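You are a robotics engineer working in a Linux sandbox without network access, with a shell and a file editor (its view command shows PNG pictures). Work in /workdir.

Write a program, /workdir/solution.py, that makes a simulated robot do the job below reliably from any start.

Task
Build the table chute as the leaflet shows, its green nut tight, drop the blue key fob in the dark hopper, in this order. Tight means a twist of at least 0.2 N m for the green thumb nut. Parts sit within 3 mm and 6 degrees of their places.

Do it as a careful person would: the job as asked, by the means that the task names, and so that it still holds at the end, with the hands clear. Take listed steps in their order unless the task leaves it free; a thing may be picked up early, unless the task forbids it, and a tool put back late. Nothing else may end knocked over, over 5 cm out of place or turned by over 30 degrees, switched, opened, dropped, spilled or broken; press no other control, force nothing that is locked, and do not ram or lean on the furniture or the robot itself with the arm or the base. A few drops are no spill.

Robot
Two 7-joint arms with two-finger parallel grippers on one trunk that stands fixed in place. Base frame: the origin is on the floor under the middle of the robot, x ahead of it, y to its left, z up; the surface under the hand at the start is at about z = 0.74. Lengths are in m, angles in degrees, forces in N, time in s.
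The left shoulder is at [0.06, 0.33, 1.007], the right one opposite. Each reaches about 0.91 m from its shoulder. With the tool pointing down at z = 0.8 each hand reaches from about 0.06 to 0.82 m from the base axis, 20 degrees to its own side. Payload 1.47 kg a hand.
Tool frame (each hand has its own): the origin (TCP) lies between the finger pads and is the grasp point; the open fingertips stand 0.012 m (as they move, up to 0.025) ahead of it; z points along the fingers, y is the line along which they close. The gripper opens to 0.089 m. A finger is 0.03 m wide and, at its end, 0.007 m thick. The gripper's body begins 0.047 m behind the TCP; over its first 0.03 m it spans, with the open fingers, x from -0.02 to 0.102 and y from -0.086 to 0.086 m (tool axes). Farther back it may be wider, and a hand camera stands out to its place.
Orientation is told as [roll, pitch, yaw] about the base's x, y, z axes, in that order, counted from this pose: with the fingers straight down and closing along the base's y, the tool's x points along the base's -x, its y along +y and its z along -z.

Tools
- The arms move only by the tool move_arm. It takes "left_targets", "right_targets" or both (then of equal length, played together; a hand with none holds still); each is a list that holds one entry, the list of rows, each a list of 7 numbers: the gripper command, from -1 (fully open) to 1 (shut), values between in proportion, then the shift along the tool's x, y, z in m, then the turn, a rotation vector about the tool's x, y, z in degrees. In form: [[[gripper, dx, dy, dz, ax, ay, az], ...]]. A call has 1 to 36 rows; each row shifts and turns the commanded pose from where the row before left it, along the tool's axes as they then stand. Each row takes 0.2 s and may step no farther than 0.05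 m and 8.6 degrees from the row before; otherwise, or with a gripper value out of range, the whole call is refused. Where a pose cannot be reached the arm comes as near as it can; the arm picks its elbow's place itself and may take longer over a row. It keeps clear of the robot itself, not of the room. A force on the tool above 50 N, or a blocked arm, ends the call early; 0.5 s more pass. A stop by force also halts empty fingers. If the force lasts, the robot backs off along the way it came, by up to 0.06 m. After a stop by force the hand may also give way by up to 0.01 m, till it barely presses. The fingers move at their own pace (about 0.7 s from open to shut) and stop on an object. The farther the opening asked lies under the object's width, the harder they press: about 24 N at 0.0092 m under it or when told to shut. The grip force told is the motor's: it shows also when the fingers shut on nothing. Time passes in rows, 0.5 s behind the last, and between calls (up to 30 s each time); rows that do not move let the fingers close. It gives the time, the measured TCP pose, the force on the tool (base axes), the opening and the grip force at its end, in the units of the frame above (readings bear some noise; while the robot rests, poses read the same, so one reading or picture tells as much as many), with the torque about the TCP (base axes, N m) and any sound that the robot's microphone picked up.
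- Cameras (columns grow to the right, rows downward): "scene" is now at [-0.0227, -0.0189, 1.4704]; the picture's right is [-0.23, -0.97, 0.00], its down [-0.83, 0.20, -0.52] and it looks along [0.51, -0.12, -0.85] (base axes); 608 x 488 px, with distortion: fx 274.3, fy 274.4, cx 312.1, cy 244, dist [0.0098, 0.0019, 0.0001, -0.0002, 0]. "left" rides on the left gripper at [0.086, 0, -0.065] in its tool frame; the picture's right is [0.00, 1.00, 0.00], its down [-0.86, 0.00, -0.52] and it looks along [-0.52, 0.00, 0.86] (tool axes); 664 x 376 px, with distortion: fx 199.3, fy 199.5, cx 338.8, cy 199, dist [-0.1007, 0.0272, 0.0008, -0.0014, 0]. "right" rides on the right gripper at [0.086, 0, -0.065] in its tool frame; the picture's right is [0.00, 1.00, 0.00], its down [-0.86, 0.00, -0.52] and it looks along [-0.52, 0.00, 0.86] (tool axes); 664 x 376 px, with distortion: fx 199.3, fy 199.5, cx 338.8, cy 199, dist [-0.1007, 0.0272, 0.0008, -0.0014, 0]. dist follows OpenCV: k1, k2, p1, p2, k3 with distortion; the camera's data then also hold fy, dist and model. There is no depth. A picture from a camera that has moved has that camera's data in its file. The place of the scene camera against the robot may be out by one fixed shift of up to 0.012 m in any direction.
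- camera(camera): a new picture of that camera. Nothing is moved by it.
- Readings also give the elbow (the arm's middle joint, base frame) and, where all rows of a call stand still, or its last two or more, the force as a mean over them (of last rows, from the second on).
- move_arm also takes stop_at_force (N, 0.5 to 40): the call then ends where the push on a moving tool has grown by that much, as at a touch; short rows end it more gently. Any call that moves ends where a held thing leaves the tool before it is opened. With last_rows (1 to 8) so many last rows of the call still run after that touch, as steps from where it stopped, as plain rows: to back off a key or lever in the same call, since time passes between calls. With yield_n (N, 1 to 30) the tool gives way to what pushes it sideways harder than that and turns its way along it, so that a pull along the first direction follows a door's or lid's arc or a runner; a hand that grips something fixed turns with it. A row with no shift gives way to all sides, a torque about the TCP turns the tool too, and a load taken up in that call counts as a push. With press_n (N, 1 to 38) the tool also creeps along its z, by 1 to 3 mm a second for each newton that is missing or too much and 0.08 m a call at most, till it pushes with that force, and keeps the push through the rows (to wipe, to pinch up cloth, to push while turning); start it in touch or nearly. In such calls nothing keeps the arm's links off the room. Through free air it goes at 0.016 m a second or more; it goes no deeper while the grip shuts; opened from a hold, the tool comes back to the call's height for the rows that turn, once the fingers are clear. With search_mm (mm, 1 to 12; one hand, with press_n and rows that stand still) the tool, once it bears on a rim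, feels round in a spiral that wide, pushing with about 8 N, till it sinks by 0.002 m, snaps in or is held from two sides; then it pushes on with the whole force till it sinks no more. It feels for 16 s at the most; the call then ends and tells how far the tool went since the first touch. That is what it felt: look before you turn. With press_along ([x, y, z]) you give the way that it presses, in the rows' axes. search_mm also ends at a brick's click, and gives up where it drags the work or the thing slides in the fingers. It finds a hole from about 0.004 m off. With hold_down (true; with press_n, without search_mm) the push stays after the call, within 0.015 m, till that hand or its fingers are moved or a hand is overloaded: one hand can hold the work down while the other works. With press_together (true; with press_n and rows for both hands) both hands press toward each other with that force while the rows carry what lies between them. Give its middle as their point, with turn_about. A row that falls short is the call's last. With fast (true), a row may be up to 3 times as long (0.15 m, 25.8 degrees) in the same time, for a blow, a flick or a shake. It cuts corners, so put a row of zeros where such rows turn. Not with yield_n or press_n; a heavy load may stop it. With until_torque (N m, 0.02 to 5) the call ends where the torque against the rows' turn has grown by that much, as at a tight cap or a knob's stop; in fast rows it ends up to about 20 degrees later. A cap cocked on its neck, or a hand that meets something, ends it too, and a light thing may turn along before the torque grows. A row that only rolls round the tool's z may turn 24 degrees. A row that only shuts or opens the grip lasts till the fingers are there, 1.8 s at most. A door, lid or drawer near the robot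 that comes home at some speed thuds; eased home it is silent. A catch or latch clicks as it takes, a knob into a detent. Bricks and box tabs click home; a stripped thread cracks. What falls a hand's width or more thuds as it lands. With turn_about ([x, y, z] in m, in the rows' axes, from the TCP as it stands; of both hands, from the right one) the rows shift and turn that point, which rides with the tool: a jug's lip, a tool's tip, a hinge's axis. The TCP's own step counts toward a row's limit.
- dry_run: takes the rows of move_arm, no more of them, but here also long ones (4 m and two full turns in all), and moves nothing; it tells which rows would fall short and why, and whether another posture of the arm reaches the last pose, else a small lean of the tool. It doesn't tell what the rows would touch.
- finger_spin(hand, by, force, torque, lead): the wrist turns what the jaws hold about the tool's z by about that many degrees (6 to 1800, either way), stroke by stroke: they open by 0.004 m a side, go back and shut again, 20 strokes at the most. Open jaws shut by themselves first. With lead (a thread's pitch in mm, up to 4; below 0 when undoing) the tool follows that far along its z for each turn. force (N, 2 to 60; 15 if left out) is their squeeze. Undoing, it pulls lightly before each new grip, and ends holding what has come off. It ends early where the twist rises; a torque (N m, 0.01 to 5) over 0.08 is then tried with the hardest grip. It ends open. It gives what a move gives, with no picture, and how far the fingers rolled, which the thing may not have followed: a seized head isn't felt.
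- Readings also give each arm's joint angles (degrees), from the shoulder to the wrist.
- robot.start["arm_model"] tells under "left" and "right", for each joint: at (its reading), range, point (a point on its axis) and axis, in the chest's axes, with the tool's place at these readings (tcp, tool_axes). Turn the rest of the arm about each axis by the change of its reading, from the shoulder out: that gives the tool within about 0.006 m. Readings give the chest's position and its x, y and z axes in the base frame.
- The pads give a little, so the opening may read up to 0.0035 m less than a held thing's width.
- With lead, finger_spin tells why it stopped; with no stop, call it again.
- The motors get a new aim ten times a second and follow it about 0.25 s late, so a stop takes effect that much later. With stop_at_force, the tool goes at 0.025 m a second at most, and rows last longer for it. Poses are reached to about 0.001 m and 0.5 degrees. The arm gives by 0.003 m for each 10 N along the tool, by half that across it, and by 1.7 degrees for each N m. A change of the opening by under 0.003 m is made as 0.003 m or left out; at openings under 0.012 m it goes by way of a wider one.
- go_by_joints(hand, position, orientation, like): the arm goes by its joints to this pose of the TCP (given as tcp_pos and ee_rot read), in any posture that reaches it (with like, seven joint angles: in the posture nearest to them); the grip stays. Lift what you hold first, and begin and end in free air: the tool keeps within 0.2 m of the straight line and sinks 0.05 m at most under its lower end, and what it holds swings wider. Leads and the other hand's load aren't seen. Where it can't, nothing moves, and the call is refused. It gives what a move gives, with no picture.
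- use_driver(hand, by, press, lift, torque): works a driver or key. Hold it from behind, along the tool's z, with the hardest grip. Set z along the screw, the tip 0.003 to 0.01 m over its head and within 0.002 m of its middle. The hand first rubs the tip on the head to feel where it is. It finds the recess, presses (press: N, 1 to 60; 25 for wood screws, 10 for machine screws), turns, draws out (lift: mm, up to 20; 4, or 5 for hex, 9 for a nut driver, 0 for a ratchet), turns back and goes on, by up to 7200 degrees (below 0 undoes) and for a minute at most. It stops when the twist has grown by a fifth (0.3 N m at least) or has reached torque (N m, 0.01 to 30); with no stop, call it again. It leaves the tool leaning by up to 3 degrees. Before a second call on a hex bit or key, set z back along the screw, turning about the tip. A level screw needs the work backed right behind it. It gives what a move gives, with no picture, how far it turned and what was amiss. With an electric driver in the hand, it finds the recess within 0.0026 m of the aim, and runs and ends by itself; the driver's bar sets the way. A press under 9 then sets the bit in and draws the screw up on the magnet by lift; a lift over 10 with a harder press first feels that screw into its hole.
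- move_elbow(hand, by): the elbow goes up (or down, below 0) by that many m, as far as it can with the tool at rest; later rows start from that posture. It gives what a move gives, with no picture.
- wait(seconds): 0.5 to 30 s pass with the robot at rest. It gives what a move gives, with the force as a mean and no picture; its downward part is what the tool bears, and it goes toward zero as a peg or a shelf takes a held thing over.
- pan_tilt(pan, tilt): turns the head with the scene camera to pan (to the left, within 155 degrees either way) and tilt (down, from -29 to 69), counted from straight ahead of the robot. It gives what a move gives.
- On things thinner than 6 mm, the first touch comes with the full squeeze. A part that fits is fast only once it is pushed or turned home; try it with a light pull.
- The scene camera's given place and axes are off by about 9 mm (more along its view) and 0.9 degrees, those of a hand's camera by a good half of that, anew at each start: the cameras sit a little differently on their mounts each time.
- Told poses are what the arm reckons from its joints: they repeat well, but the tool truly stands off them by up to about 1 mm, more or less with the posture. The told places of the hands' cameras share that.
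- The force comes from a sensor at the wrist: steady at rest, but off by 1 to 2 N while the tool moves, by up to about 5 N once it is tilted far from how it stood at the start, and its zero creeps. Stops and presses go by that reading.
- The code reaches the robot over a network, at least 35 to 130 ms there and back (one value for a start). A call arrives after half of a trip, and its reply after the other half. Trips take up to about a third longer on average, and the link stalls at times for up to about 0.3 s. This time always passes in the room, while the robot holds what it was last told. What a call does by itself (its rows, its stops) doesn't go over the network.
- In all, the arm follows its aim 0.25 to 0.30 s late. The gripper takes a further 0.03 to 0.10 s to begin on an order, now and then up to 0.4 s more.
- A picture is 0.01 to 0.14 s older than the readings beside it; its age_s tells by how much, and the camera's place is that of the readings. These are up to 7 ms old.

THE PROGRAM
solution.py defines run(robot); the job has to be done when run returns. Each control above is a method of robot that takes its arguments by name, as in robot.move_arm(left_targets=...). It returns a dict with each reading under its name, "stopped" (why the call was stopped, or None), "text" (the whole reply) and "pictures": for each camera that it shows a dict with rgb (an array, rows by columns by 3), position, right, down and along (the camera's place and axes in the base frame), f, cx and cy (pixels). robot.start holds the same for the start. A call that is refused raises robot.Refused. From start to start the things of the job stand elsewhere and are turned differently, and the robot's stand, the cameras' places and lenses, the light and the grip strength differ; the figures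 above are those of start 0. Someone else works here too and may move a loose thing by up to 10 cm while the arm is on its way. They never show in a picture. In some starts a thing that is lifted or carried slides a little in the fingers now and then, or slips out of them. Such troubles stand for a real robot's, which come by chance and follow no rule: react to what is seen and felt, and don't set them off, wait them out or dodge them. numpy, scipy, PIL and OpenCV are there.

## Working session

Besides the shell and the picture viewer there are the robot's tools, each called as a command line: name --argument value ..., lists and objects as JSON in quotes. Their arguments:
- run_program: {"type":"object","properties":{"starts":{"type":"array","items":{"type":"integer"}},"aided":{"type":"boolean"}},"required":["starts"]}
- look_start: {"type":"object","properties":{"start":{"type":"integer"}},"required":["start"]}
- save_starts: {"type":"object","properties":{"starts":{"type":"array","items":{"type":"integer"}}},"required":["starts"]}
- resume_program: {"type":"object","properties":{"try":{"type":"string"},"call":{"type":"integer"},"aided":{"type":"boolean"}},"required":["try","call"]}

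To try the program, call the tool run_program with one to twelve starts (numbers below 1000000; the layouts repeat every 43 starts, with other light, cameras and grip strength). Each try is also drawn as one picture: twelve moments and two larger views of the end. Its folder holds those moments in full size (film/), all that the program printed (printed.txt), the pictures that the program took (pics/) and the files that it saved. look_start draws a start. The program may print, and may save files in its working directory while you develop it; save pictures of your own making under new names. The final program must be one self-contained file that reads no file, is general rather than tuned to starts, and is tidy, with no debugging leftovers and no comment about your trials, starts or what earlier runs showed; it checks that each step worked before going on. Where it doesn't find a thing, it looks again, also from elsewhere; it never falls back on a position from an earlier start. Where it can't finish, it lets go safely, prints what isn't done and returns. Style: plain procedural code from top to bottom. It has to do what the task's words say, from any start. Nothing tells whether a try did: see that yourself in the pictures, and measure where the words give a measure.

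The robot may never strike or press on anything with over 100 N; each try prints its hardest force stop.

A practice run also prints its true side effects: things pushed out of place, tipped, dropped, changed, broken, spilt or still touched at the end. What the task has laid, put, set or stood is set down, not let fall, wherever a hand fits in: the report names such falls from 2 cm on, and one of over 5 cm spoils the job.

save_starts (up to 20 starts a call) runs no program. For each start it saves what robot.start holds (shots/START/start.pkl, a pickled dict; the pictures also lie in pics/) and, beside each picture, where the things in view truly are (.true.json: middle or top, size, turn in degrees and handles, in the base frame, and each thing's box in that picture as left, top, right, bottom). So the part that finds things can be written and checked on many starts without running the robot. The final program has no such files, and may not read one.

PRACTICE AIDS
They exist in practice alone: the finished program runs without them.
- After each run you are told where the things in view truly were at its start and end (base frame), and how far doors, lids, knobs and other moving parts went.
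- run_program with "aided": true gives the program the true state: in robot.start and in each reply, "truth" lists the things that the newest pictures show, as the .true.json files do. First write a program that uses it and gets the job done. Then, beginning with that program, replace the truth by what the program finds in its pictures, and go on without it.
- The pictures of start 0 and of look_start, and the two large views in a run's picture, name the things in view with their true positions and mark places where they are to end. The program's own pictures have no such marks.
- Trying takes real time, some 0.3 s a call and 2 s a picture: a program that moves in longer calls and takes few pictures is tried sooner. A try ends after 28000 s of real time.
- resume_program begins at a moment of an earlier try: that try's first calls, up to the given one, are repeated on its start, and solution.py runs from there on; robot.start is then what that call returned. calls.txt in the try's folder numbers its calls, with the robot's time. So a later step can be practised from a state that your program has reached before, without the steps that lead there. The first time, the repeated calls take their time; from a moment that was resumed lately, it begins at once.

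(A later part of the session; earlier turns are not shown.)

```bash
cd /workdir; wc -l src/*.py; cat mk.sh; cat src/j_work.py
```

```text
    75 src/a_head.py
   115 src/b_solid.py
    92 src/c_arm.py
   182 src/d_models.py
   231 src/e_vision.py
    94 src/f_motion.py
   308 src/g_find.py
   471 src/h_plan.py
   153 src/i_route.py
   413 src/j_work.py
  2134 total
#!/bin/sh
cd /workdir && cat src/*.py $1 dev/tail.py > solution.py && python3 -c "import ast;ast.parse(open('solution.py').read())" && wc -l solution.py
# ---------------------------------------------------------------- keeping track of things

def find_again(name, views, near=None):
    """Looks for a thing where it last was, in its rack and then on the table."""
    guesses = [PLACES[name]] if name in PLACES else []
    for board, racked in RACKED.items():
        if name in racked and (board in PLACES and follow(board, views) or find_board(board, views)):
            guesses.append(PLACES[board] @ shift(racked[name] * MM, 0, BOARD_TOP * MM))
    return find(name, views, near, guesses)


def search_near(robot, name, spot):
    """Looks from four sides of a spot for a thing, and for the loose things round it that are off their places."""
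    views = look_round(robot, nearest_hand(spot), spot, 0.96, 0.07)
    moved = {other: PLACES.pop(other) for other in loose_near(name, [spot]) if other != "dish" and not follow(other, views)}
    found = find_again(name, views, spot)
    for other, place in moved.items():
        if not find(other, views, middle_of(other, place)):
            PLACES[other] = place
    return found


def search_for(robot, name):
    """Looks for a thing where it last was, then over the whole table, lower each time, and close to what shows there."""
    if name in PLACES and search_near(robot, name, middle_of(name)):
        return True
    for plan in SURVEYS:
        views = survey(robot, *plan)
        spots = [middle_of(name)] if find_again(name, views) else likely_spots(name, views, STANCES[name][1], None)[:2]
        if any(search_near(robot, name, spot) for spot in spots):
            return True
    return False


def suppose_nut_hidden():
    """Takes a nut that shows nowhere to lie under the guard, if that is propped up on nothing known."""
    if "nut" not in PLACES and "guard" in PLACES:
        middle = middle_of("guard")
        if middle[2] - middle_of("guard", rested("guard", PLACES["guard"]))[2] > 0.004:
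            PLACES["nut"] = set_at("nut", STANCES["nut"][0], ground_under(middle))


def fit_in_hand(pose, views, stiffness, reaches):
    """Fits the held thing to views from its hand's camera; gives (support, pose), the pose in the tool's frame."""
    name, fingers = HELD["name"], hand_model(views[0]["width"], True)
    riding = [dict(view, told=inverse(view["tool"]) @ view["told"]) for view in views]
    pose = fit(MODELS[name], pose, riding, stiffness, [(fingers, np.eye(4))], reaches, True)
    share = colour_shares(name, views[0]["tool"] @ pose, views[:1], [(fingers, views[0]["tool"])], True)[0]
    return support(MODELS[name], pose, riding, [(fingers, np.eye(4))], True) - 0.5 * (1 - share), pose


def has_slid(views):
    """Whether the held thing clearly sits otherwise than thought. Its hold is refined if not, and renewed if two views agree."""
    model, gripped, down = MODELS[HELD["name"]], inverse(HELD["hold"]), -views[0]["tool"][2, :3]
    pinch = shift(z=(fingertip(views[0]["width"]) - 10) * MM)
    steady, firm = fit_in_hand(gripped, views, stiffness_of((6, 1, 0.1), (0.03, 0.2, 0.03)), (4, 3, 2, 2))
    sliding = stiffness_of((0.6, 0.3, 1.5), (0.03, 2, 0.03), lever=pinch[:3, 3] - carry(gripped, model["middle"]))
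    results = []
    for drop, angle in np.mgrid[0:0.013:0.004, -8:9:4].reshape(2, -1).T:
        start = shift(*drop * down) @ pinch @ turn("y", angle) @ inverse(pinch) @ gripped
        backing, pose = fit_in_hand(start, views, sliding, (6, 4, 3, 2))
        distance, angle = apart(inverse(gripped) @ pinch, inverse(pose) @ pinch)
        results.append((backing - 10 * max(distance - 0.005, 0) - 0.015 * max(angle - 5, 0), pose))
    backing, slid = max(results, key=lambda entry: entry[0])
    moved = np.linalg.norm(carry(slid, model["corners"]) - carry(firm, model["corners"]), axis=1).max()
    clear = moved > 0.0025 and backing > max(steady + 0.13, 0.3)
    if len(views) > 1 or not clear:
        HELD["hold"] = inverse(slid if clear else between(gripped, firm, 0.4))
    return clear


def plate_offset(view):
    """The shift by which this view sees the plate off its place; it makes up for the arm's and the camera's errors."""
    model, place = MODELS["plate"], PLACES["plate"]
    blockers = blockers_for("plate") + [(MODELS[HELD["name"]], held_pose(view["tool"]))]
    pose = fit(model, place, [view], stiffness_of((1, 1, 0.01), (0.005, 0.005, 0.005)), blockers)
    return pose @ inverse(place)


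def sits_home(name, views):
    """Whether the views show a part in its place."""
    backing, pose = settle(name, PLACES[name], views, (4, 3, 2))
    return (backing > 0.33 and min(colour_shares(name, pose, views, blockers_for(name))) > 0.3
            and np.linalg.norm(middle_of(name, pose) - middle_of(name)) < 0.004 and apart(pose, PLACES[name])[1] < 6)


def ends_in_dish(robot):
    """Whether the dropped fob has come down the chute into the dish. If it has bounced out, its place is noted."""
    del PLACES["fob"]
    dish = PLACES.get("dish", PLACES["plate"])[:3, 3]
    views = look_round(robot, nearest_hand(dish), dish, 0.96, 0.07)
    if any(np.linalg.norm(spot - dish[:2]) < DISH_WALL for spot in coloured_spots(views, "blue", 0.03, 0.02, dish)[:1]):
        return True
    return search_for(robot, "fob") and np.linalg.norm((middle_of("fob") - dish)[:2]) < DISH_WALL


# ---------------------------------------------------------------- taking

FALLEN = []                         # the things that have slipped out of the fingers


def still_held(robot, move):
    """Whether the fingers, shut anew, stand on the thing. If they don't, it has fallen somewhere under the hand."""
    hand = move["hand"]
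    set_grip(robot, hand, 0)
    if abs(width_of(hand) - move["width"]) < min(4, 0.6 * move["width"]):
        return True
    if HELD:
        FALLEN.append(move["name"])
        PLACES[move["name"]] = set_at(move["name"], STANCES[move["name"]][0], ground_under(tool_of(hand)[:3, 3]))
        HELD.clear()
    return False


def let_go(robot, hand, opening, way):
    glide(robot, hand, tool_of(hand))
    set_grip(robot, hand, opening)
    glide(robot, hand, shift(*way) @ AIMS[hand], stop_at_force=8)


def take(robot, move):
    """Comes to a thing with two looks, grips it and lifts it. Tells "held", "lost" or "again" for a new plan."""
    name, hand, (opening, way) = move["name"], move["hand"], move["coming"]
    planned = PLACES[name]
    tool = planned @ move["hold"]
    if use(robot, hand):
        set_grip(robot, hand, opening)
    if BUSY["hand"] != hand or not travel(robot, hand, shift(*way) @ tool):
        FAILED.append((hand, tool))
        return "again"
    for share, least in ((0.5, SEEN), (0, 0.3)):
        if not follow(name, [look(robot, hand)], least):
            FAILED.append((hand, tool))
            return "lost"
        if np.linalg.norm(middle_of(name) - middle_of(name, planned)) > 0.005 or apart(planned, PLACES[name])[1] > 7:
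            return "again"
        tool = PLACES[name] @ move["hold"]
        reached = glide(robot, hand, shift(*way * (share + 0.4)) @ tool, shift(*way * share) @ tool, stop_at_force=5)
        if not reached:
            break
    if not (reached and still_held(robot, move)):
        FAILED.append((hand, tool))
        let_go(robot, hand, opening, way)
        return "lost"
    HELD.update(name=name, hold=move["hold"])
    del PLACES[name]
    glide(robot, hand, raised(tool, LIFT), stop_at_force=15)
    return "held" if still_held(robot, move) else "lost"


# ---------------------------------------------------------------- putting

def height_over(hand, goal):
    return middle_of(HELD["name"], held_pose(tool_of(hand)))[2] - middle_of(HELD["name"], goal)[2]


def touch_down(robot, hand, goal, depth):
    """Lowers the held thing, slowly from just above the mouth of its seat on, till it touches."""
    tool = goal @ HELD["hold"]
    if glide(robot, hand, raised(tool, depth + 0.006), stop_at_force=4):
        glide(robot, hand, raised(tool, -0.006), pace=0.003, stop_at_force=4)


def tap_round(robot, hand, goal, reach):
    """Sets the held part down on spots ever farther round its aim till it sinks. A loose pillar would go along with a rub."""
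    rim = height_over(hand, goal)
    for k in range(1, 25):
        tool = shift(*0.13 * reach * MM * k ** 0.5 * turn("z", 137.5 * k)[:3, 0]) @ goal @ HELD["hold"]
        glide(robot, hand, raised(tool_of(hand), 0.003), raised(tool, rim + 0.003))
        glide(robot, hand, raised(tool, -0.006), pace=0.003, stop_at_force=5)
        if height_over(hand, goal) < rim - 0.004:
            break


def feel_home(robot, hand, goal, depth, reach):
    """Lowers the held part and feels round for its seat if it stands on the rim; tells whether it is in."""
    touch_down(robot, hand, goal, depth)
    if height_over(hand, goal) > 0.003:
        press_down(robot, hand, 7)
    if HELD["name"] in PILLAR_UNDER and height_over(hand, goal) > depth - 0.005:
        tap_round(robot, hand, goal, reach)
    elif height_over(hand, goal) > 0.003:
        press_down(robot, hand, 12, search_mm=reach)
    if height_over(hand, goal) < depth - 0.005:
        press_down(robot, hand, 14)
    return -0.008 < height_over(hand, goal) < (0.008 if HELD["name"] == "hopper" else depth - 0.005)


def thread_holds(robot, hand):
    """Whether the held nut resists a light pull."""
    start = tool_of(hand)
    holds = not glide(robot, hand, raised(start, 0.005), pace=0.002, stop_at_force=3)
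    glide(robot, hand, start, pace=0.002, stop_at_force=4)
    return holds


def start_thread(robot, hand, goal, depth, reach):
    """Sets the nut on the stud's tip and feels round if need be; tells whether the thread has taken it.

    A nut that has fallen may be upside down. Then it slips all the way down the stud, and that is noted in the hold.
    """
    touch_down(robot, hand, goal, depth)
    height, holds = height_over(hand, goal), thread_holds(robot, hand)
    if not holds and height > THREAD / 2:
        press_down(robot, hand, 8, search_mm=reach)
        height, holds = height_over(hand, goal), thread_holds(robot, hand)
    if not holds and height < THREAD / 2 and "nut" in FALLEN:
        HELD["hold"] = turned_over("nut") @ HELD["hold"]
    return holds


def twist_on(hand, axis):
    """The torque (N m) about an upright axis that works against screwing down."""
    return READING[hand + "_moment"][2] + np.cross(tool_of(hand)[:3, 3] - axis, force_of(hand))[2]


def screw_poses(axis, start, first, last):
    return [screwed(axis, degrees) @ start for degrees in np.linspace(first, last, int(abs(last - first) / 7.9) + 2)[1:]]


def creep_round(robot, hand, axis, stroke, zero):
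    """Turns the snug nut on in small steps; gives the highest twist that has lasted for three of them, and the highest of all."""
    start, twists = AIMS[hand], [0, 0]
    for degrees in range(3, min(stroke, 45) + 1, 3):
        glide(robot, hand, screwed(axis, degrees) @ start)
        twists.append(twist_on(hand, axis) - zero)
        if np.mean(twists[-3:]) > 1.4 * TIGHT or twists[-1] > 2.2 * TIGHT:
            break
    return np.convolve(twists, np.ones(3) / 3).max(), max(twists)


def tighten(robot, move):
    """Screws the nut down stroke by stroke, and once it is snug in small steps; tells whether it is home and tight.

    The twist has to last well over its mark or, where the fingers slip before that, pass the mark in three strokes.
    """
    hand, start, stud = move["hand"], AIMS[move["hand"]], middle_of("nut", move["goal"])
    axis = stud + np.clip(middle_of("nut", held_pose(start)) - stud, -MM, MM)
    lowest = carry(start, hand_model(NUT_OPENING, True)["corners"])[:, 2].min()
    home = raised(start, move["goal"][2, 3] + OVER_ARM - lowest)
    stroke, turned, snug, passes = max(stroke_from(hand, home), 30), 0, False, 0
    for _ in range(12 * 360 // stroke):
        zero = twist_on(hand, axis)
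        set_grip(robot, hand, 0)
        if snug:
            lasting, peak = creep_round(robot, hand, axis, stroke, zero)
            snug, passes = peak > 0.7 * TIGHT, passes + (peak > 1.05 * TIGHT)
            if lasting > 1.4 * TIGHT or passes == 3:
                return turned > 4 * 360
        else:
            snug = not glide(robot, hand, *screw_poses(axis, start, 0, stroke), until_torque=0.7 * TIGHT)
        degrees = apart(start, tool_of(hand))[1]
        turned += degrees
        set_grip(robot, hand, NUT_OPENING)
        start = raised(home, max(THREAD - PITCH * turned / 360, 0))
        glide(robot, hand, *screw_poses(axis, start, degrees, 0))
        if apart(start, tool_of(hand))[0] > 1.3 * MM:
            AIMS[hand] = tool_of(hand)
            glide(robot, hand, start)
    return passes > 0


def lower(robot, move, view, reach):
    """Brings the held thing down to its goal from where it hovers; tells whether it is there."""
    name, hand = move["name"], move["hand"]
    if not move["home"]:
        touch_down(robot, hand, move["goal"], 0.004)
        return height_over(hand, move["goal"]) < 0.012
    goal, depth = plate_offset(view) @ move["goal"], seat_of(name)[1]
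    if name == "fob":
        glide(robot, hand, raised(goal, depth) @ HELD["hold"], goal @ HELD["hold"], stop_at_force=4)
        return height_over(hand, goal) < depth / 2
    return (start_thread if name == "nut" else feel_home)(robot, hand, goal, depth, reach)


def carry_to_goal(robot, move):
    """Brings the held thing to its goal, or else to a rest on the table; gives the move that ended there, or None."""
    hand, misses, slid = move["hand"], 0, False
    for _ in range(9):
        arrived = travel(robot, hand, hover_over(move) @ HELD["hold"])
        if not still_held(robot, move):
            return None
        if not arrived:
            glide(robot, hand, raised(tool_of(hand), 0.015), stop_at_force=10)
        view = look(robot, hand)
        slid = has_slid([view]) and not slid
        if slid:
            glide(robot, hand, *[pose for pose, _ in ladder(hand, tool_of(hand), joints_of(hand))[1:2]])
            has_slid([view, look(robot, hand)])
        else:
            if arrived and lower(robot, move, view, 4 + 3 * misses):
                return move
            if arrived:
                glide(robot, hand, raised(tool_of(hand), move["rise"] - height_over(hand, move["goal"])), stop_at_force=15)
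            misses += 1
            FAILED.append((hand, move["goal"] @ HELD["hold"]))
        move = goal_for_held(move, misses < 3)
        if move is None:
            break
    return None


def set_down(robot, hand):
    """Lowers whatever the hand still holds onto what lies under it, and lets go."""
    if HELD:
        glide(robot, hand, raised(tool_of(hand), TABLE_Z - tool_of(hand)[2, 3]), stop_at_force=4)
        PLACES[HELD["name"]] = held_pose(tool_of(hand))
        HELD.clear()
        let_go(robot, hand, openings(width_of(hand))[1], STAND_OFF * UP)


def put(robot, move):
    """Seats the held thing or sets it down, lets go and looks at it. Tells "home", "again", "lost" or "stuck"."""
    name, hand = move["name"], move["hand"]
    ended = carry_to_goal(robot, move)
    if ended is None:
        set_down(robot, hand)
        return "lost"
    tight = name != "nut" or not ended["home"] or tighten(robot, ended)
    PLACES[name] = ended["goal"]
    HELD.clear()
    let_go(robot, hand, *ended["going"])
    if not ended["home"]:
        return "again" if lies_level(name, PLACES[name]) and clearances(name, PLACES[name]).min() < 0.003 else "lost"
    if not tight:
        return "stuck"
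    if name == "fob":
        return "home" if ends_in_dish(robot) else "again"
    views = [look(robot, hand)]
    if sits_home(name, views) or sits_home(name, views + look_round(robot, hand, middle_of(name), 0.96, 0.07)):
        return "home"
    return "stuck" if name == "nut" else "lost"


def shove(robot, move):
    """Pushes a thing along the ground with shut fingers. Tells "lost" for a part, which has to be looked at anew, or "again"."""
    name, hand, tool, way = move["name"], move["hand"], move["tool"], move["way"]
    SHOVED.append(name)
    if not use(robot, hand):
        return "again"
    set_grip(robot, hand, 0)
    if not travel(robot, hand, shift(*move["way out"]) @ tool):
        return "again"
    if glide(robot, hand, raised(tool, 0.005), tool, stop_at_force=4):
        glide(robot, hand, shift(*way * (move["slack"] + move["length"])) @ tool, stop_at_force=10)
        PLACES[name] = shift(*way * max((tool_of(hand) - tool)[:3, 3] @ way - move["slack"], 0)) @ PLACES[name]
    glide(robot, hand, raised(tool, 0.005), shift(*move["way out"]) @ tool, stop_at_force=8)
    if name == "dish":
        follow(name, [look(robot, hand)])
    return "again" if name == "dish" else "lost"


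# ---------------------------------------------------------------- the job

def build(robot, name):
    """Brings one part home; tells whether that worked."""
    lost = None if name in PLACES else name
    FAILED.clear()
    for _ in range(14):
        if lost and not search_for(robot, lost):
            suppose_nut_hidden()
        move, lost = name in PLACES and next_move(name), None
        if not move:
            return False
        state = shove(robot, move) if "way" in move else take(robot, move)
        if state == "held":
            state = put(robot, move)
        if state in ("home", "stuck"):
            return state == "home"
        if state == "lost":
            lost = move["name"]
    return False


def take_stock(robot):
    """Finds all things, from afar first and then with close views of the plate, and again while a part is missing."""
    views = [make_view(hand, robot.start["pictures"][hand], tool_of(hand), width_of(hand)) for hand in HANDS]
    find_plate(views)
    use(robot, "left")
    views += survey(robot, *SURVEYS[0])
    find_plate(views)
    calibrate(views, ["plate"], (6, 6, 5, 4, 3, 2), False)
    calibrate(views, ["plate"], (5, 4, 3, 2))
    find_leaflet(views)
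    find_the_rest(views)
    for hand in sorted(HANDS, key=lambda hand: hand != BUSY["hand"]):
        views += look_round(robot, hand, carry(PLACES["plate"], np.array([-0.02, 0.08, 0])), 0.89, 0.03)
    calibrate(views, ["plate"], (3, 2, 2))
    find_the_rest(views)
    for plan in SURVEYS[1:]:
        if any(name not in PLACES for name in ORDER):
            views += survey(robot, *plan)
            find_the_rest(views)
    suppose_nut_hidden()


def run(robot):
    note(robot.start)
    for hand in HANDS:
        ARMS[hand], AIMS[hand] = arm_geometry(robot.start, hand), tool_of(hand)
        GRIPS[hand], MOUNTS[hand] = OPEN, np.eye(4)
    try:
        take_stock(robot)
        for name in ORDER:
            if not build(robot, name):
                break
            BUILT.append(name)
    except Exception as error:
        print("Stopped by an error:", repr(error))
        set_down(robot, BUSY["hand"])
    if len(BUILT) < len(ORDER):
        print("Not done:", ", ".join(ORDER[len(BUILT):]))
    park(robot, BUSY["hand"])
```

```bash
cd /workdir; cat src/e_vision.py; cat dev/tail.py
```

```text
# ---------------------------------------------------------------- pictures

def make_view(hand, picture, tool, width):
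    """A picture of a hand camera, with the hand's pose and opening (mm) when it was taken."""
    u, _, vt = np.linalg.svd(np.stack([picture["right"], picture["down"], picture["along"]], axis=1))
    image = cv2.GaussianBlur(np.asarray(picture["rgb"], np.float32), (0, 0), 0.7)
    view = {"hand": hand, "image": image, "told": pose_of(picture["position"], u @ vt), "tool": tool, "width": width,
            "lens": (picture["f"], picture.get("fy", picture["f"]), picture["cx"], picture["cy"]),
            "dist": np.array(picture.get("dist", np.zeros(5)), float), "maps": {}}
    view["clear"] = clear_of_hand(view)
    return view


def eye_of(view):
    return view["told"] @ MOUNTS[view["hand"]]


def project(view, points):
    """Pixels for points in the camera's frame; those behind it land far outside the picture."""
    fx, fy, cx, cy = view["lens"]
    k1, k2, p1, p2, _ = view["dist"]
    depth = np.maximum(points[..., 2], 1e-3)
    x, y = points[..., 0] / depth, points[..., 1] / depth
    r2 = np.minimum(x * x + y * y, 6.0)
    scale = 1 + k1 * r2 + k2 * r2 * r2
    return np.stack([fx * (x * scale + 2 * p1 * x * y + p2 * (r2 + 2 * x * x)) + cx,
                     fy * (y * scale + p1 * (r2 + 2 * y * y) + 2 * p2 * x * y) + cy], axis=-1)


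def pixels_of(view, points):
    return project(view, carry(inverse(eye_of(view)), points))


def look_up(table, pixels):
    """The values of a per-pixel table at these pixels; its border stands for all that lies outside."""
    column = np.clip(pixels[..., 0] + 0.5, 0, table.shape[1] - 1).astype(int)
    row = np.clip(pixels[..., 1] + 0.5, 0, table.shape[0] - 1).astype(int)
    return table[row, column]


def clear_of_hand(view):
    """1 where the picture shows neither its own rim nor its own hand, with room for an uncertain mount."""
    clear = np.zeros(view["image"].shape[:2], np.uint8)
    clear[5:-5, 5:-5] = 1
    hand = hand_model(view["width"])
    points = carry(inverse(eye_of(view)) @ view["tool"], hand["corners"])
    for piece in np.split(points, hand["cuts"])[:8]:
        outline = cv2.convexHull(project(view, piece[piece[:, 2] > 0.01]).astype(np.int32))
        cv2.fillConvexPoly(clear, outline, 0)
        cv2.polylines(clear, [outline], True, 0, 10)
    clear[int(view["lens"][3] + 0.62 * view["lens"][1]):] = 0
    return clear


def edge_field(view, blur):
    """The picture's edges as a field of (cos, sin) of twice their direction, strong ones counting about 1."""
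    if blur not in view["maps"]:
        dx, dy = (cv2.Sobel(view["image"], -1, *order, scale=1 / 8) for order in ((1, 0), (0, 1)))
        field = np.dstack([np.mean(dx * dx - dy * dy, axis=2), np.mean(2 * dx * dy, axis=2)])
        power = np.linalg.norm(field, axis=2, keepdims=True)
        field /= np.sqrt(power) * (np.sqrt(power) + 8) + 8
        view["maps"][blur] = cv2.GaussianBlur(field * view["clear"][..., None], (0, 0), blur)
    return view["maps"][blur]


def colour_map(view, colour):
    """How much each pixel has the named colour (0 to 1), judged against the table's own colour."""
    if "table" not in view["maps"]:
        around = carry(PLACES["plate"], np.mgrid[-0.18:0.2:0.01, -0.4:0.65:0.01, 0:1].reshape(3, -1).T)
        pixels = pixels_of(view, around)
        samples = look_up(view["image"], pixels)[look_up(view["clear"], pixels) > 0]
        samples = samples if len(samples) > 50 else view["image"].reshape(-1, 3)
        light = samples.sum(axis=1)
        table = np.median(samples[light >= np.median(light)], axis=0)
        red, green, blue = np.moveaxis(np.log((view["image"] + 8) / (table + 8)), 2, 0)
        bright, tint = (red + green + blue) / 3, blue - red
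        marks = {"dark": np.minimum((-0.85 - bright) / 0.25, np.minimum(tint - 0.04, 0.55 - tint) / 0.08),
                 "grey": np.minimum((bright + 1.1) / 0.2, np.minimum(tint - 0.14, 0.6 - tint) / 0.08),
                 "orange": (red - green - 0.3) / 0.15,
                 "green": np.minimum(green - red - 0.35, green - blue + 0.1) / 0.15,
                 "blue": np.minimum(tint - 0.7, blue - green - 0.3) / 0.15,
                 "table": np.minimum((0.13 - np.abs(tint) - np.abs(green - red)) / 0.05, (bright + 1.0) / 0.2)}
        view["maps"].update({name: np.clip(mark + 0.5, 0, 1) for name, mark in marks.items()})
    return view["maps"][colour]


# ---------------------------------------------------------------- fitting models to edges

def visible_edges(view, model, pose, blockers=(), in_hand=False):
    """Edge samples in view: their indices, pixels, normals in the picture, and which are outlines."""
    eye = eye_of(view)
    to_camera = inverse(eye) @ pose
    index, outline = edges_seen(model, inverse(to_camera)[:3, 3])
    points = carry(to_camera, model["points"][index])
    pixels = project(view, points)
    if in_hand:
        height, width = view["clear"].shape
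        keep = (np.abs(pixels - (width / 2, height / 2)) < (width / 2 - 5, height / 2 - 5)).all(axis=1)
    else:
        keep = look_up(view["clear"], pixels) > 0
    keep &= points[:, 2] > 0.02
    for other, other_pose in blockers:
        to_other = inverse(other_pose)
        lens, targets = carry(to_other, eye[:3, 3]), carry(to_other @ eye, points)
        sight, offset = unit(targets - lens), other["middle"] - lens
        test = keep & (offset @ offset - (sight @ offset) ** 2 < other["radius"] ** 2)
        if test.any():
            keep[test] = ~hidden_by(other, lens, targets[test])
    index, points, pixels = index[keep], points[keep], pixels[keep]
    along = unit(project(view, points + 1e-4 * model["along"][index] @ to_camera[:3, :3].T) - pixels)
    return index, pixels, along[:, ::-1] * (-1, 1), outline[keep]


def find_edges(view, pixels, normals, outline, reach):
    """For each sample, how far along its normal the picture's edge lies, and a weight (0: none there).

    A sample looks no farther than half way to the model's next edge, and inner edges that lie too
    close to another to be told apart are left out; these get the weight -1.
    """
    along = normals[:, ::-1] * (1, -1)
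    across = normals @ pixels.T - np.sum(normals * pixels, axis=1, keepdims=True)
    beside = along @ pixels.T - np.sum(along * pixels, axis=1, keepdims=True)
    parallel = (np.abs(beside) < 2) & (np.abs(normals @ normals.T) > 0.9)
    before = np.where(parallel & (across < -0.35), across, -99).max(axis=1)
    behind = np.where(parallel & (across > 0.35), across, 99).min(axis=1)
    steps = np.arange(-reach - 1.5, reach + 1.6, 0.5)
    profile = 0
    for side in (-1, 0, 1):
        spots = ((pixels + side * along)[:, None] + steps[:, None] * normals[:, None]).astype(np.float32)
        profile = profile + cv2.remap(view["image"], spots[..., 0], spots[..., 1], cv2.INTER_CUBIC,
                                      borderMode=cv2.BORDER_REPLICATE) / 3
    slope = np.sqrt(np.mean((profile[:, 2:] - profile[:, :-2]) ** 2, axis=2))
    steps, here = steps[2:-2], slope[:, 1:-1]
    peak = (here >= slope[:, :-2]) & (here > slope[:, 2:]) & (here > 2.0)
    peak &= steps > np.where(outline & (before > -2.5), -99, before / 2)[:, None]
    peak &= steps < np.where(outline & (behind < 2.5), 99, behind / 2)[:, None]
    merit = np.where(peak, np.sqrt(here) * np.exp(-0.5 * (steps / (0.6 * reach)) ** 2), 0)
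    rows, best = np.arange(len(pixels)), merit.argmax(axis=1)
    a, b, c = slope[rows, best], slope[rows, best + 1], slope[rows, best + 2]
    offsets = steps[best] + 0.25 * (a - c) / np.minimum(a - 2 * b + c, -1e-6)
    weights = np.where(merit.max(axis=1) > 0, b / (b + 8), 0)
    return np.where(weights > 0, offsets, 0), np.where(outline | (np.minimum(-before, behind) > 2.2), weights, -1)


def edge_equations(view, model, pose, reach, blockers=(), in_hand=False):
    """Offsets (pixels), weights, and how the offsets answer to a step of the thing and of the camera."""
    index, pixels, normals, outline = visible_edges(view, model, pose, blockers, in_hand)
    if len(index) < 4:
        return np.zeros(0), np.zeros(0), np.zeros((0, 6)), np.zeros((0, 6))
    offsets, weights = find_edges(view, pixels, normals, outline, reach)
    eye = eye_of(view)
    points = carry(inverse(eye) @ pose, model["points"][index])
    pull = np.stack([np.sum((project(view, points + 1e-5 * axis) - pixels) * normals, axis=1) / 1e-5
                     for axis in np.eye(3)], axis=1)
    base_pull, lever = pull @ eye[:3, :3].T, (model["points"][index] - model["middle"]) @ pose[:3, :3].T
    keep = weights >= 0
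    return (offsets[keep], weights[keep], np.c_[base_pull, np.cross(lever, base_pull)][keep],
            -np.c_[pull, np.cross(points, pull)][keep])


def nudged(model, pose, step):
    """The pose after a step in base axes, turning about the thing's middle."""
    middle = carry(pose, model["middle"])
    return shift(*middle) @ from_step(step) @ shift(*-middle) @ pose


def robust_step(offsets, weights, slopes, stiffness, drift, reach):
    """The least-squares step that discounts stray edges; stiffness pulls the drift so far back to zero."""
    step = np.zeros(slopes.shape[1])
    for scale in (1.0, 0.5, 0.35, 0.35):
        trust = weights / (1 + ((offsets - slopes @ step) / (scale * reach)) ** 2) ** 2
        step = np.linalg.solve(slopes.T @ (slopes * trust[:, None]) + stiffness,
                               slopes.T @ (trust * offsets) - stiffness @ drift)
    return step


def stiffness_of(millimetres, degrees, axes=np.eye(3), lever=np.zeros(3)):
    """The prior of a fit, from the play along and about three axes at a point that far from the thing's middle."""
    frame = np.kron(np.eye(2), axes.T)
    frame[:3, 3:] = axes.T @ np.cross(np.eye(3), lever).T
    return frame.T @ np.diag(1 / np.r_[np.array(millimetres) * MM, np.radians(degrees)] ** 2) @ frame


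STANDING = stiffness_of((20, 20, 0.01), (0.005, 0.005, 20))
ROUND = stiffness_of((20, 20, 0.01), (0.005, 0.005, 0.005))
LOOSE = stiffness_of((20, 20, 8), (8, 8, 20))


def blockers_for(*names):
    return [(MODELS[name], pose) for name, pose in PLACES.items() if name not in names and name != "dish"]


def fit(model, pose, views, stiffness, blockers=(), reaches=(4, 3, 2, 2), in_hand=False):
    """The pose nearby that lays the model's edges on those in the views."""
    drift = np.zeros(6)
    for reach in reaches:
        parts = [edge_equations(view, model, pose, reach, blockers, in_hand) for view in views]
        offsets, weights, slopes = (np.concatenate([part[k] for part in parts]) for k in range(3))
        step = robust_step(offsets, weights, slopes, stiffness, drift, reach)
        pose, drift = nudged(model, pose, step), drift + step
    return pose


def support(model, pose, views, blockers=(), in_hand=False):
    """How well the views bear the pose out (0 to 1); few edge samples count for little."""
    parts = [edge_equations(view, model, pose, 2, blockers, in_hand) for view in views]
    offsets, weights = (np.concatenate([part[k] for part in parts]) for k in range(2))
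    agreed = np.minimum(weights / 0.5, 1) * np.exp(-0.5 * (offsets / 0.8) ** 2)
    return agreed.sum() / max(len(agreed), 30 if in_hand else 80)


def sweep(model, poses, views, span, stride, blockers=(), blur=1.5, samples=110):
    """Slides each pose over a square of the table; gives (score, pose) of each one's best place, best first."""
    shifts = np.mgrid[-span:span + 1e-6:stride, -span:span + 1e-6:stride, 0:1].reshape(3, -1).T
    found = []
    for pose in poses:
        total, count = np.zeros(len(shifts)), 20
        for view in views:
            index, _, normals, _ = visible_edges(view, model, pose, blockers)
            some = slice(None, None, len(index) // samples + 1)
            index, normals = index[some], normals[some]
            to_camera = inverse(eye_of(view))
            points = carry(to_camera @ pose, model["points"][index]) + (shifts @ to_camera[:3, :3].T)[:, None]
            field = look_up(edge_field(view, blur), project(view, points.astype(np.float32)))
            total += field[..., 0] @ (normals[:, 0] ** 2 - normals[:, 1] ** 2) + field[..., 1] @ (2 * normals.prod(axis=1))
            count += len(index)
        best = np.argmax(total)
        found.append((total[best] / count, shift(*shifts[best]) @ pose))
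    return sorted(found, key=lambda entry: -entry[0])




# ---- development logging
import pickle as _pk, time as _tm, traceback as _tb
_LOG = open('dev.txt', 'w'); _SHOTS = []; _DEPTH = [0]; _TRUTH = {}; _CALLS = [0]; _INHAND = {}; _QUIET = []
np.set_printoptions(precision=1, suppress=True, linewidth=200)
_TN={"short pillar":"short pillar","medium pillar":"medium pillar","tall pillar":"tall pillar","low section":"low slide section","medium section":"medium slide section","high section":"high-walled slide section","hopper":"dark hopper","nut":"green thumb nut","guard":"orange dish guard","sign":"green sign","fob":"blue key fob","dish":"clear dish","print board":"print board","pillar board":"pillar board","leaflet":"chute leaflet"}
def _log(*a):
    print('%4d %6.1f ' % (_CALLS[0], READING.get('time', 0)) + '  ' * _DEPTH[0], *a, file=_LOG, flush=True)
def _brief(x):
    if isinstance(x, dict):
        if 'coming' in x:
            a, b = (PLACES[x['name']] if x['name'] in PLACES else np.eye(4)) @ x['hold'], x['goal'] @ x['hold']
            return '<%s %s c%.1f w%.0f tilt %.0f/%.0f cam %.0f/%.0f open %.0f/%.0f>' % (x['name'], x['hand'], x['cost'], x['width'], tilt_of(a), tilt_of(b), heading(a), heading(b), x['coming'][0], x['going'][0]) + ('' if x['home'] else ' TABLE %s' % (x['goal'][:3, 3] * 1000))
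        if 'way' in x: return '<SHOVE %s %s c%.1f tilt %.0f by %s>' % (x['name'], x['hand'], x['cost'], tilt_of(x['tool']), x['way'] * x['length'] * 1000)
        return 'view' if 'image' in x else 'dict'
    if isinstance(x, np.ndarray): return '%s y%.0f' % (x[:3, 3] * 1000, heading(x)) if x.shape == (4, 4) else str(x * 1000 if np.abs(x).max() < 2 else x)
    if isinstance(x, (list, tuple)): return '[%d]' % len(x) if len(x) > 3 or isinstance(x, list) else '(' + ','.join(map(_brief, x)) + ')'
    if isinstance(x, (float, np.floating)): return '%.3f' % x
    return '' if isinstance(x, _Robot) else str(x)
def _state(): return {**{k: v for k, v in PLACES.items()}, **({'held': HELD['hold']} if HELD else {})}
def _wrap(name, changes=False):
    if name not in globals(): return
    f = globals()[name]
    def g(*a, **k):
        before, t = _state(), _tm.process_time()
        if name in ('take', 'put', 'search_for', 'tighten', 'shove'): _log(name, *map(_brief, a[:2]))
        _DEPTH[0] += 1
        if name == 'tighten': _QUIET.append(1)
        try: r = f(*a, **k)
        except Exception: _log(_tb.format_exc()); raise
        finally: _DEPTH[0] -= 1
        extra = ''
        if name == 'tighten': _QUIET.clear()
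        if changes:
            for n, p in _state().items():
                if n in before and p is not before[n] and (n == 'plate' or n not in BUILT):
                    if n == 'held': d = to_step(inverse(p) @ before[n]); d[:3] = carry(inverse(p), MODELS[HELD['name']]['middle']) - carry(inverse(before[n]), MODELS[HELD['name']]['middle'])
                    else: d = np.r_[middle_of(n, p) - middle_of(n, before[n]), to_step(p @ inverse(before[n]))[3:]]
                    extra += ' %s%s' % (n, d * [1e3, 1e3, 1e3, 57.3, 57.3, 57.3])
        if name == 'feel_home': extra = 'seated-aim %s seated-global %s' % ((middle_of(HELD['name'], held_pose(tool_of(a[1]))) - middle_of(HELD['name'], a[2])) * 1000, (middle_of(HELD['name'], held_pose(tool_of(a[1]))) - middle_of(HELD['name'], homes_of(HELD['name'])[0])) * 1000)
        if name == 'search_near':
            t0 = _TRUTH.get(_TN[a[1]], {})
            extra = 'true %s tilt %s' % (np.array(t0.get('centre', [0] * 3)) * 1000, t0.get('tilt')) + (' err %s tilt %.0f' % ((middle_of(a[1]) - t0.get('centre', 0)) * 1000, np.degrees(np.arccos(np.clip(PLACES[a[1]][2, 2], -1, 1)))) if r else '')
        if name == 'find_the_rest': extra = str([n for n in _TN if n not in PLACES])
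        if name in ('follow', 'sits_home'): extra += ' sup %.2f' % settle(a[0], PLACES[a[0]], a[1])[0]
        if name == 'take_stock': extra = 'plate %s %.2f missing %s' % (PLACES['plate'][:2, 3] * 1000, heading(PLACES['plate']), [n for n in _TN if n not in PLACES])
        _log('=', name, _brief(r), extra, 'cpu%.0f' % (_tm.process_time() - t) if _tm.process_time() - t > 1 else '')
        return r
    globals()[name] = g
class _Robot:
    def __init__(s, r): s.r, s.start, s.Refused = r, r.start, r.Refused
    def __getattr__(s, n):
        def g(**k):
            _CALLS[0] += 1
            hand = k.get('hand') or k.get('camera') or ('left' if 'left_targets' in k else 'right')
            try: r = getattr(s.r, n)(**k)
            except s.r.Refused as e:
                _log('!REFUSED', n, e); raise
            for t in r.get('truth') or []:
                t = t if isinstance(t, dict) else {}
                if 'centre' in t:
                    old = _TRUTH.get(t['name'])
                    if old and np.linalg.norm(np.subtract(old['centre'], t['centre'])) > 0.0025 and t['name'] != _TN.get(HELD.get('name')):
                        _log('#MOVED', t['name'], old['centre'], old['yaw'], '->', t['centre'], t['yaw'], t['tilt'])
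                    _TRUTH[t['name']] = t
                    if t['name'] == _TN.get(HELD.get('name')) and n != 'camera' and not _QUIET:
                        T = pose_of(r[hand + '_tcp_pos'], Rotation.from_euler('xyz', r[hand + '_ee_rot'], degrees=True).as_matrix() @ FINGERS_DOWN)
                        now = carry(inverse(T), np.array(t['centre'])) * 1000
                        if _INHAND.get('name') == t['name'] and np.linalg.norm(now - _INHAND['at']) > 2.2:
                            _log('#SLID', t['name'], now - _INHAND['at'], 'gravity', -T[2, :3], 'tilt', _INHAND['tilt'], t['tilt'])
                        if _INHAND.get('name') != t['name'] or np.linalg.norm(now - _INHAND['at']) > 2.2: _INHAND.update(name=t['name'], at=now, tilt=t['tilt'])
            if not HELD: _INHAND.clear()
            if n == 'camera':
                pic = {a: b for a, b in r['pictures'][hand].items() if a != 'rgb'}
                _SHOTS.append(dict(call=_CALLS[0], hand=hand, pic=pic, tool=tool_of(hand), width=width_of(hand), places=dict(PLACES), mounts=dict(MOUNTS), held=dict(HELD), built=list(BUILT), truth=r.get('truth'), reading={a: b for a, b in READING.items() if a not in ('pictures', 'truth', 'text', 'arm_model')}))
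                t = _TRUTH.get(_TN.get(HELD.get('name')))
                _log('.look', hand, 'held err %s yaw %s tilt %s' % ((middle_of(HELD['name'], held_pose(tool_of(hand))) - t['centre']) * 1000, t['yaw'], t['tilt']) if t and r.get('truth') else '')
                return r
            rows = (k.get('left_targets') or k.get('right_targets') or [[]])[0]
            opts = {a: b for a, b in k.items() if a not in ('left_targets', 'right_targets', 'hand', 'position', 'orientation', 'like', 'press_along')}
            odd = ''
            if n == 'go_by_joints':
                odd = 'dt%.1f dq%.0f off%.0f' % (r['time'] - READING['time'], np.abs(np.subtract(k['like'], joints_of(hand))).max(), np.abs(np.subtract(k['like'], r[hand + '_joint angles'])).max())
            said = [l for l in r['text'].split('\n') if l.strip() and l.split(':')[0].strip() not in r]
            _log('.' + n, hand[0], len(rows) or '', opts or '', odd, np.array(r[hand + '_tcp_pos']) * 1000, 'F', np.array(r[hand + '_force']), 'M%.2f nut %s %s' % (r[hand + '_moment'][2], _TRUTH.get(_TN['nut'], {}).get('yaw'), _TRUTH.get(_TN['nut'], {}).get('centre', [0] * 3)[2]) if HELD.get('name') == 'nut' else '', 'w%.1f' % (r[hand + '_grip_width'] * 1000), (r['stopped'] or '').split('; the commanded')[0].replace('the force on the tool changed by as much as was asked', 'touch').replace('stopped in ', '').replace(' (%s hand)' % hand, ''), ' | '.join(said)[:400],
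                 {a: r[a] for a in r if a not in s.start and a not in ('stopped', 'text', 'truth') and not any(w in a for w in ('mean force', 'joints allow', 'stopped in'))} or '')
            return r
        return g
for _n in ('take', 'put', 'next_move', 'park', 'take_stock', 'search_for', 'search_near', 'tighten', 'feel_home', 'goal_for_held', 'start_thread', 'find_again', 'find_the_rest', 'shove', 'in_the_way', 'plate_offset', 'tap_round', 'creep_round', 'ends_in_dish'): _wrap(_n)
for _n in ('follow', 'has_slid', 'sits_home'): _wrap(_n, True)
_run = run
def run(robot):
    try: _run(_Robot(robot))
    except Exception:
        _log(_tb.format_exc()); print(_tb.format_exc()[-600:])
    _pk.dump(_SHOTS, open('shots.pkl', 'wb'))
```

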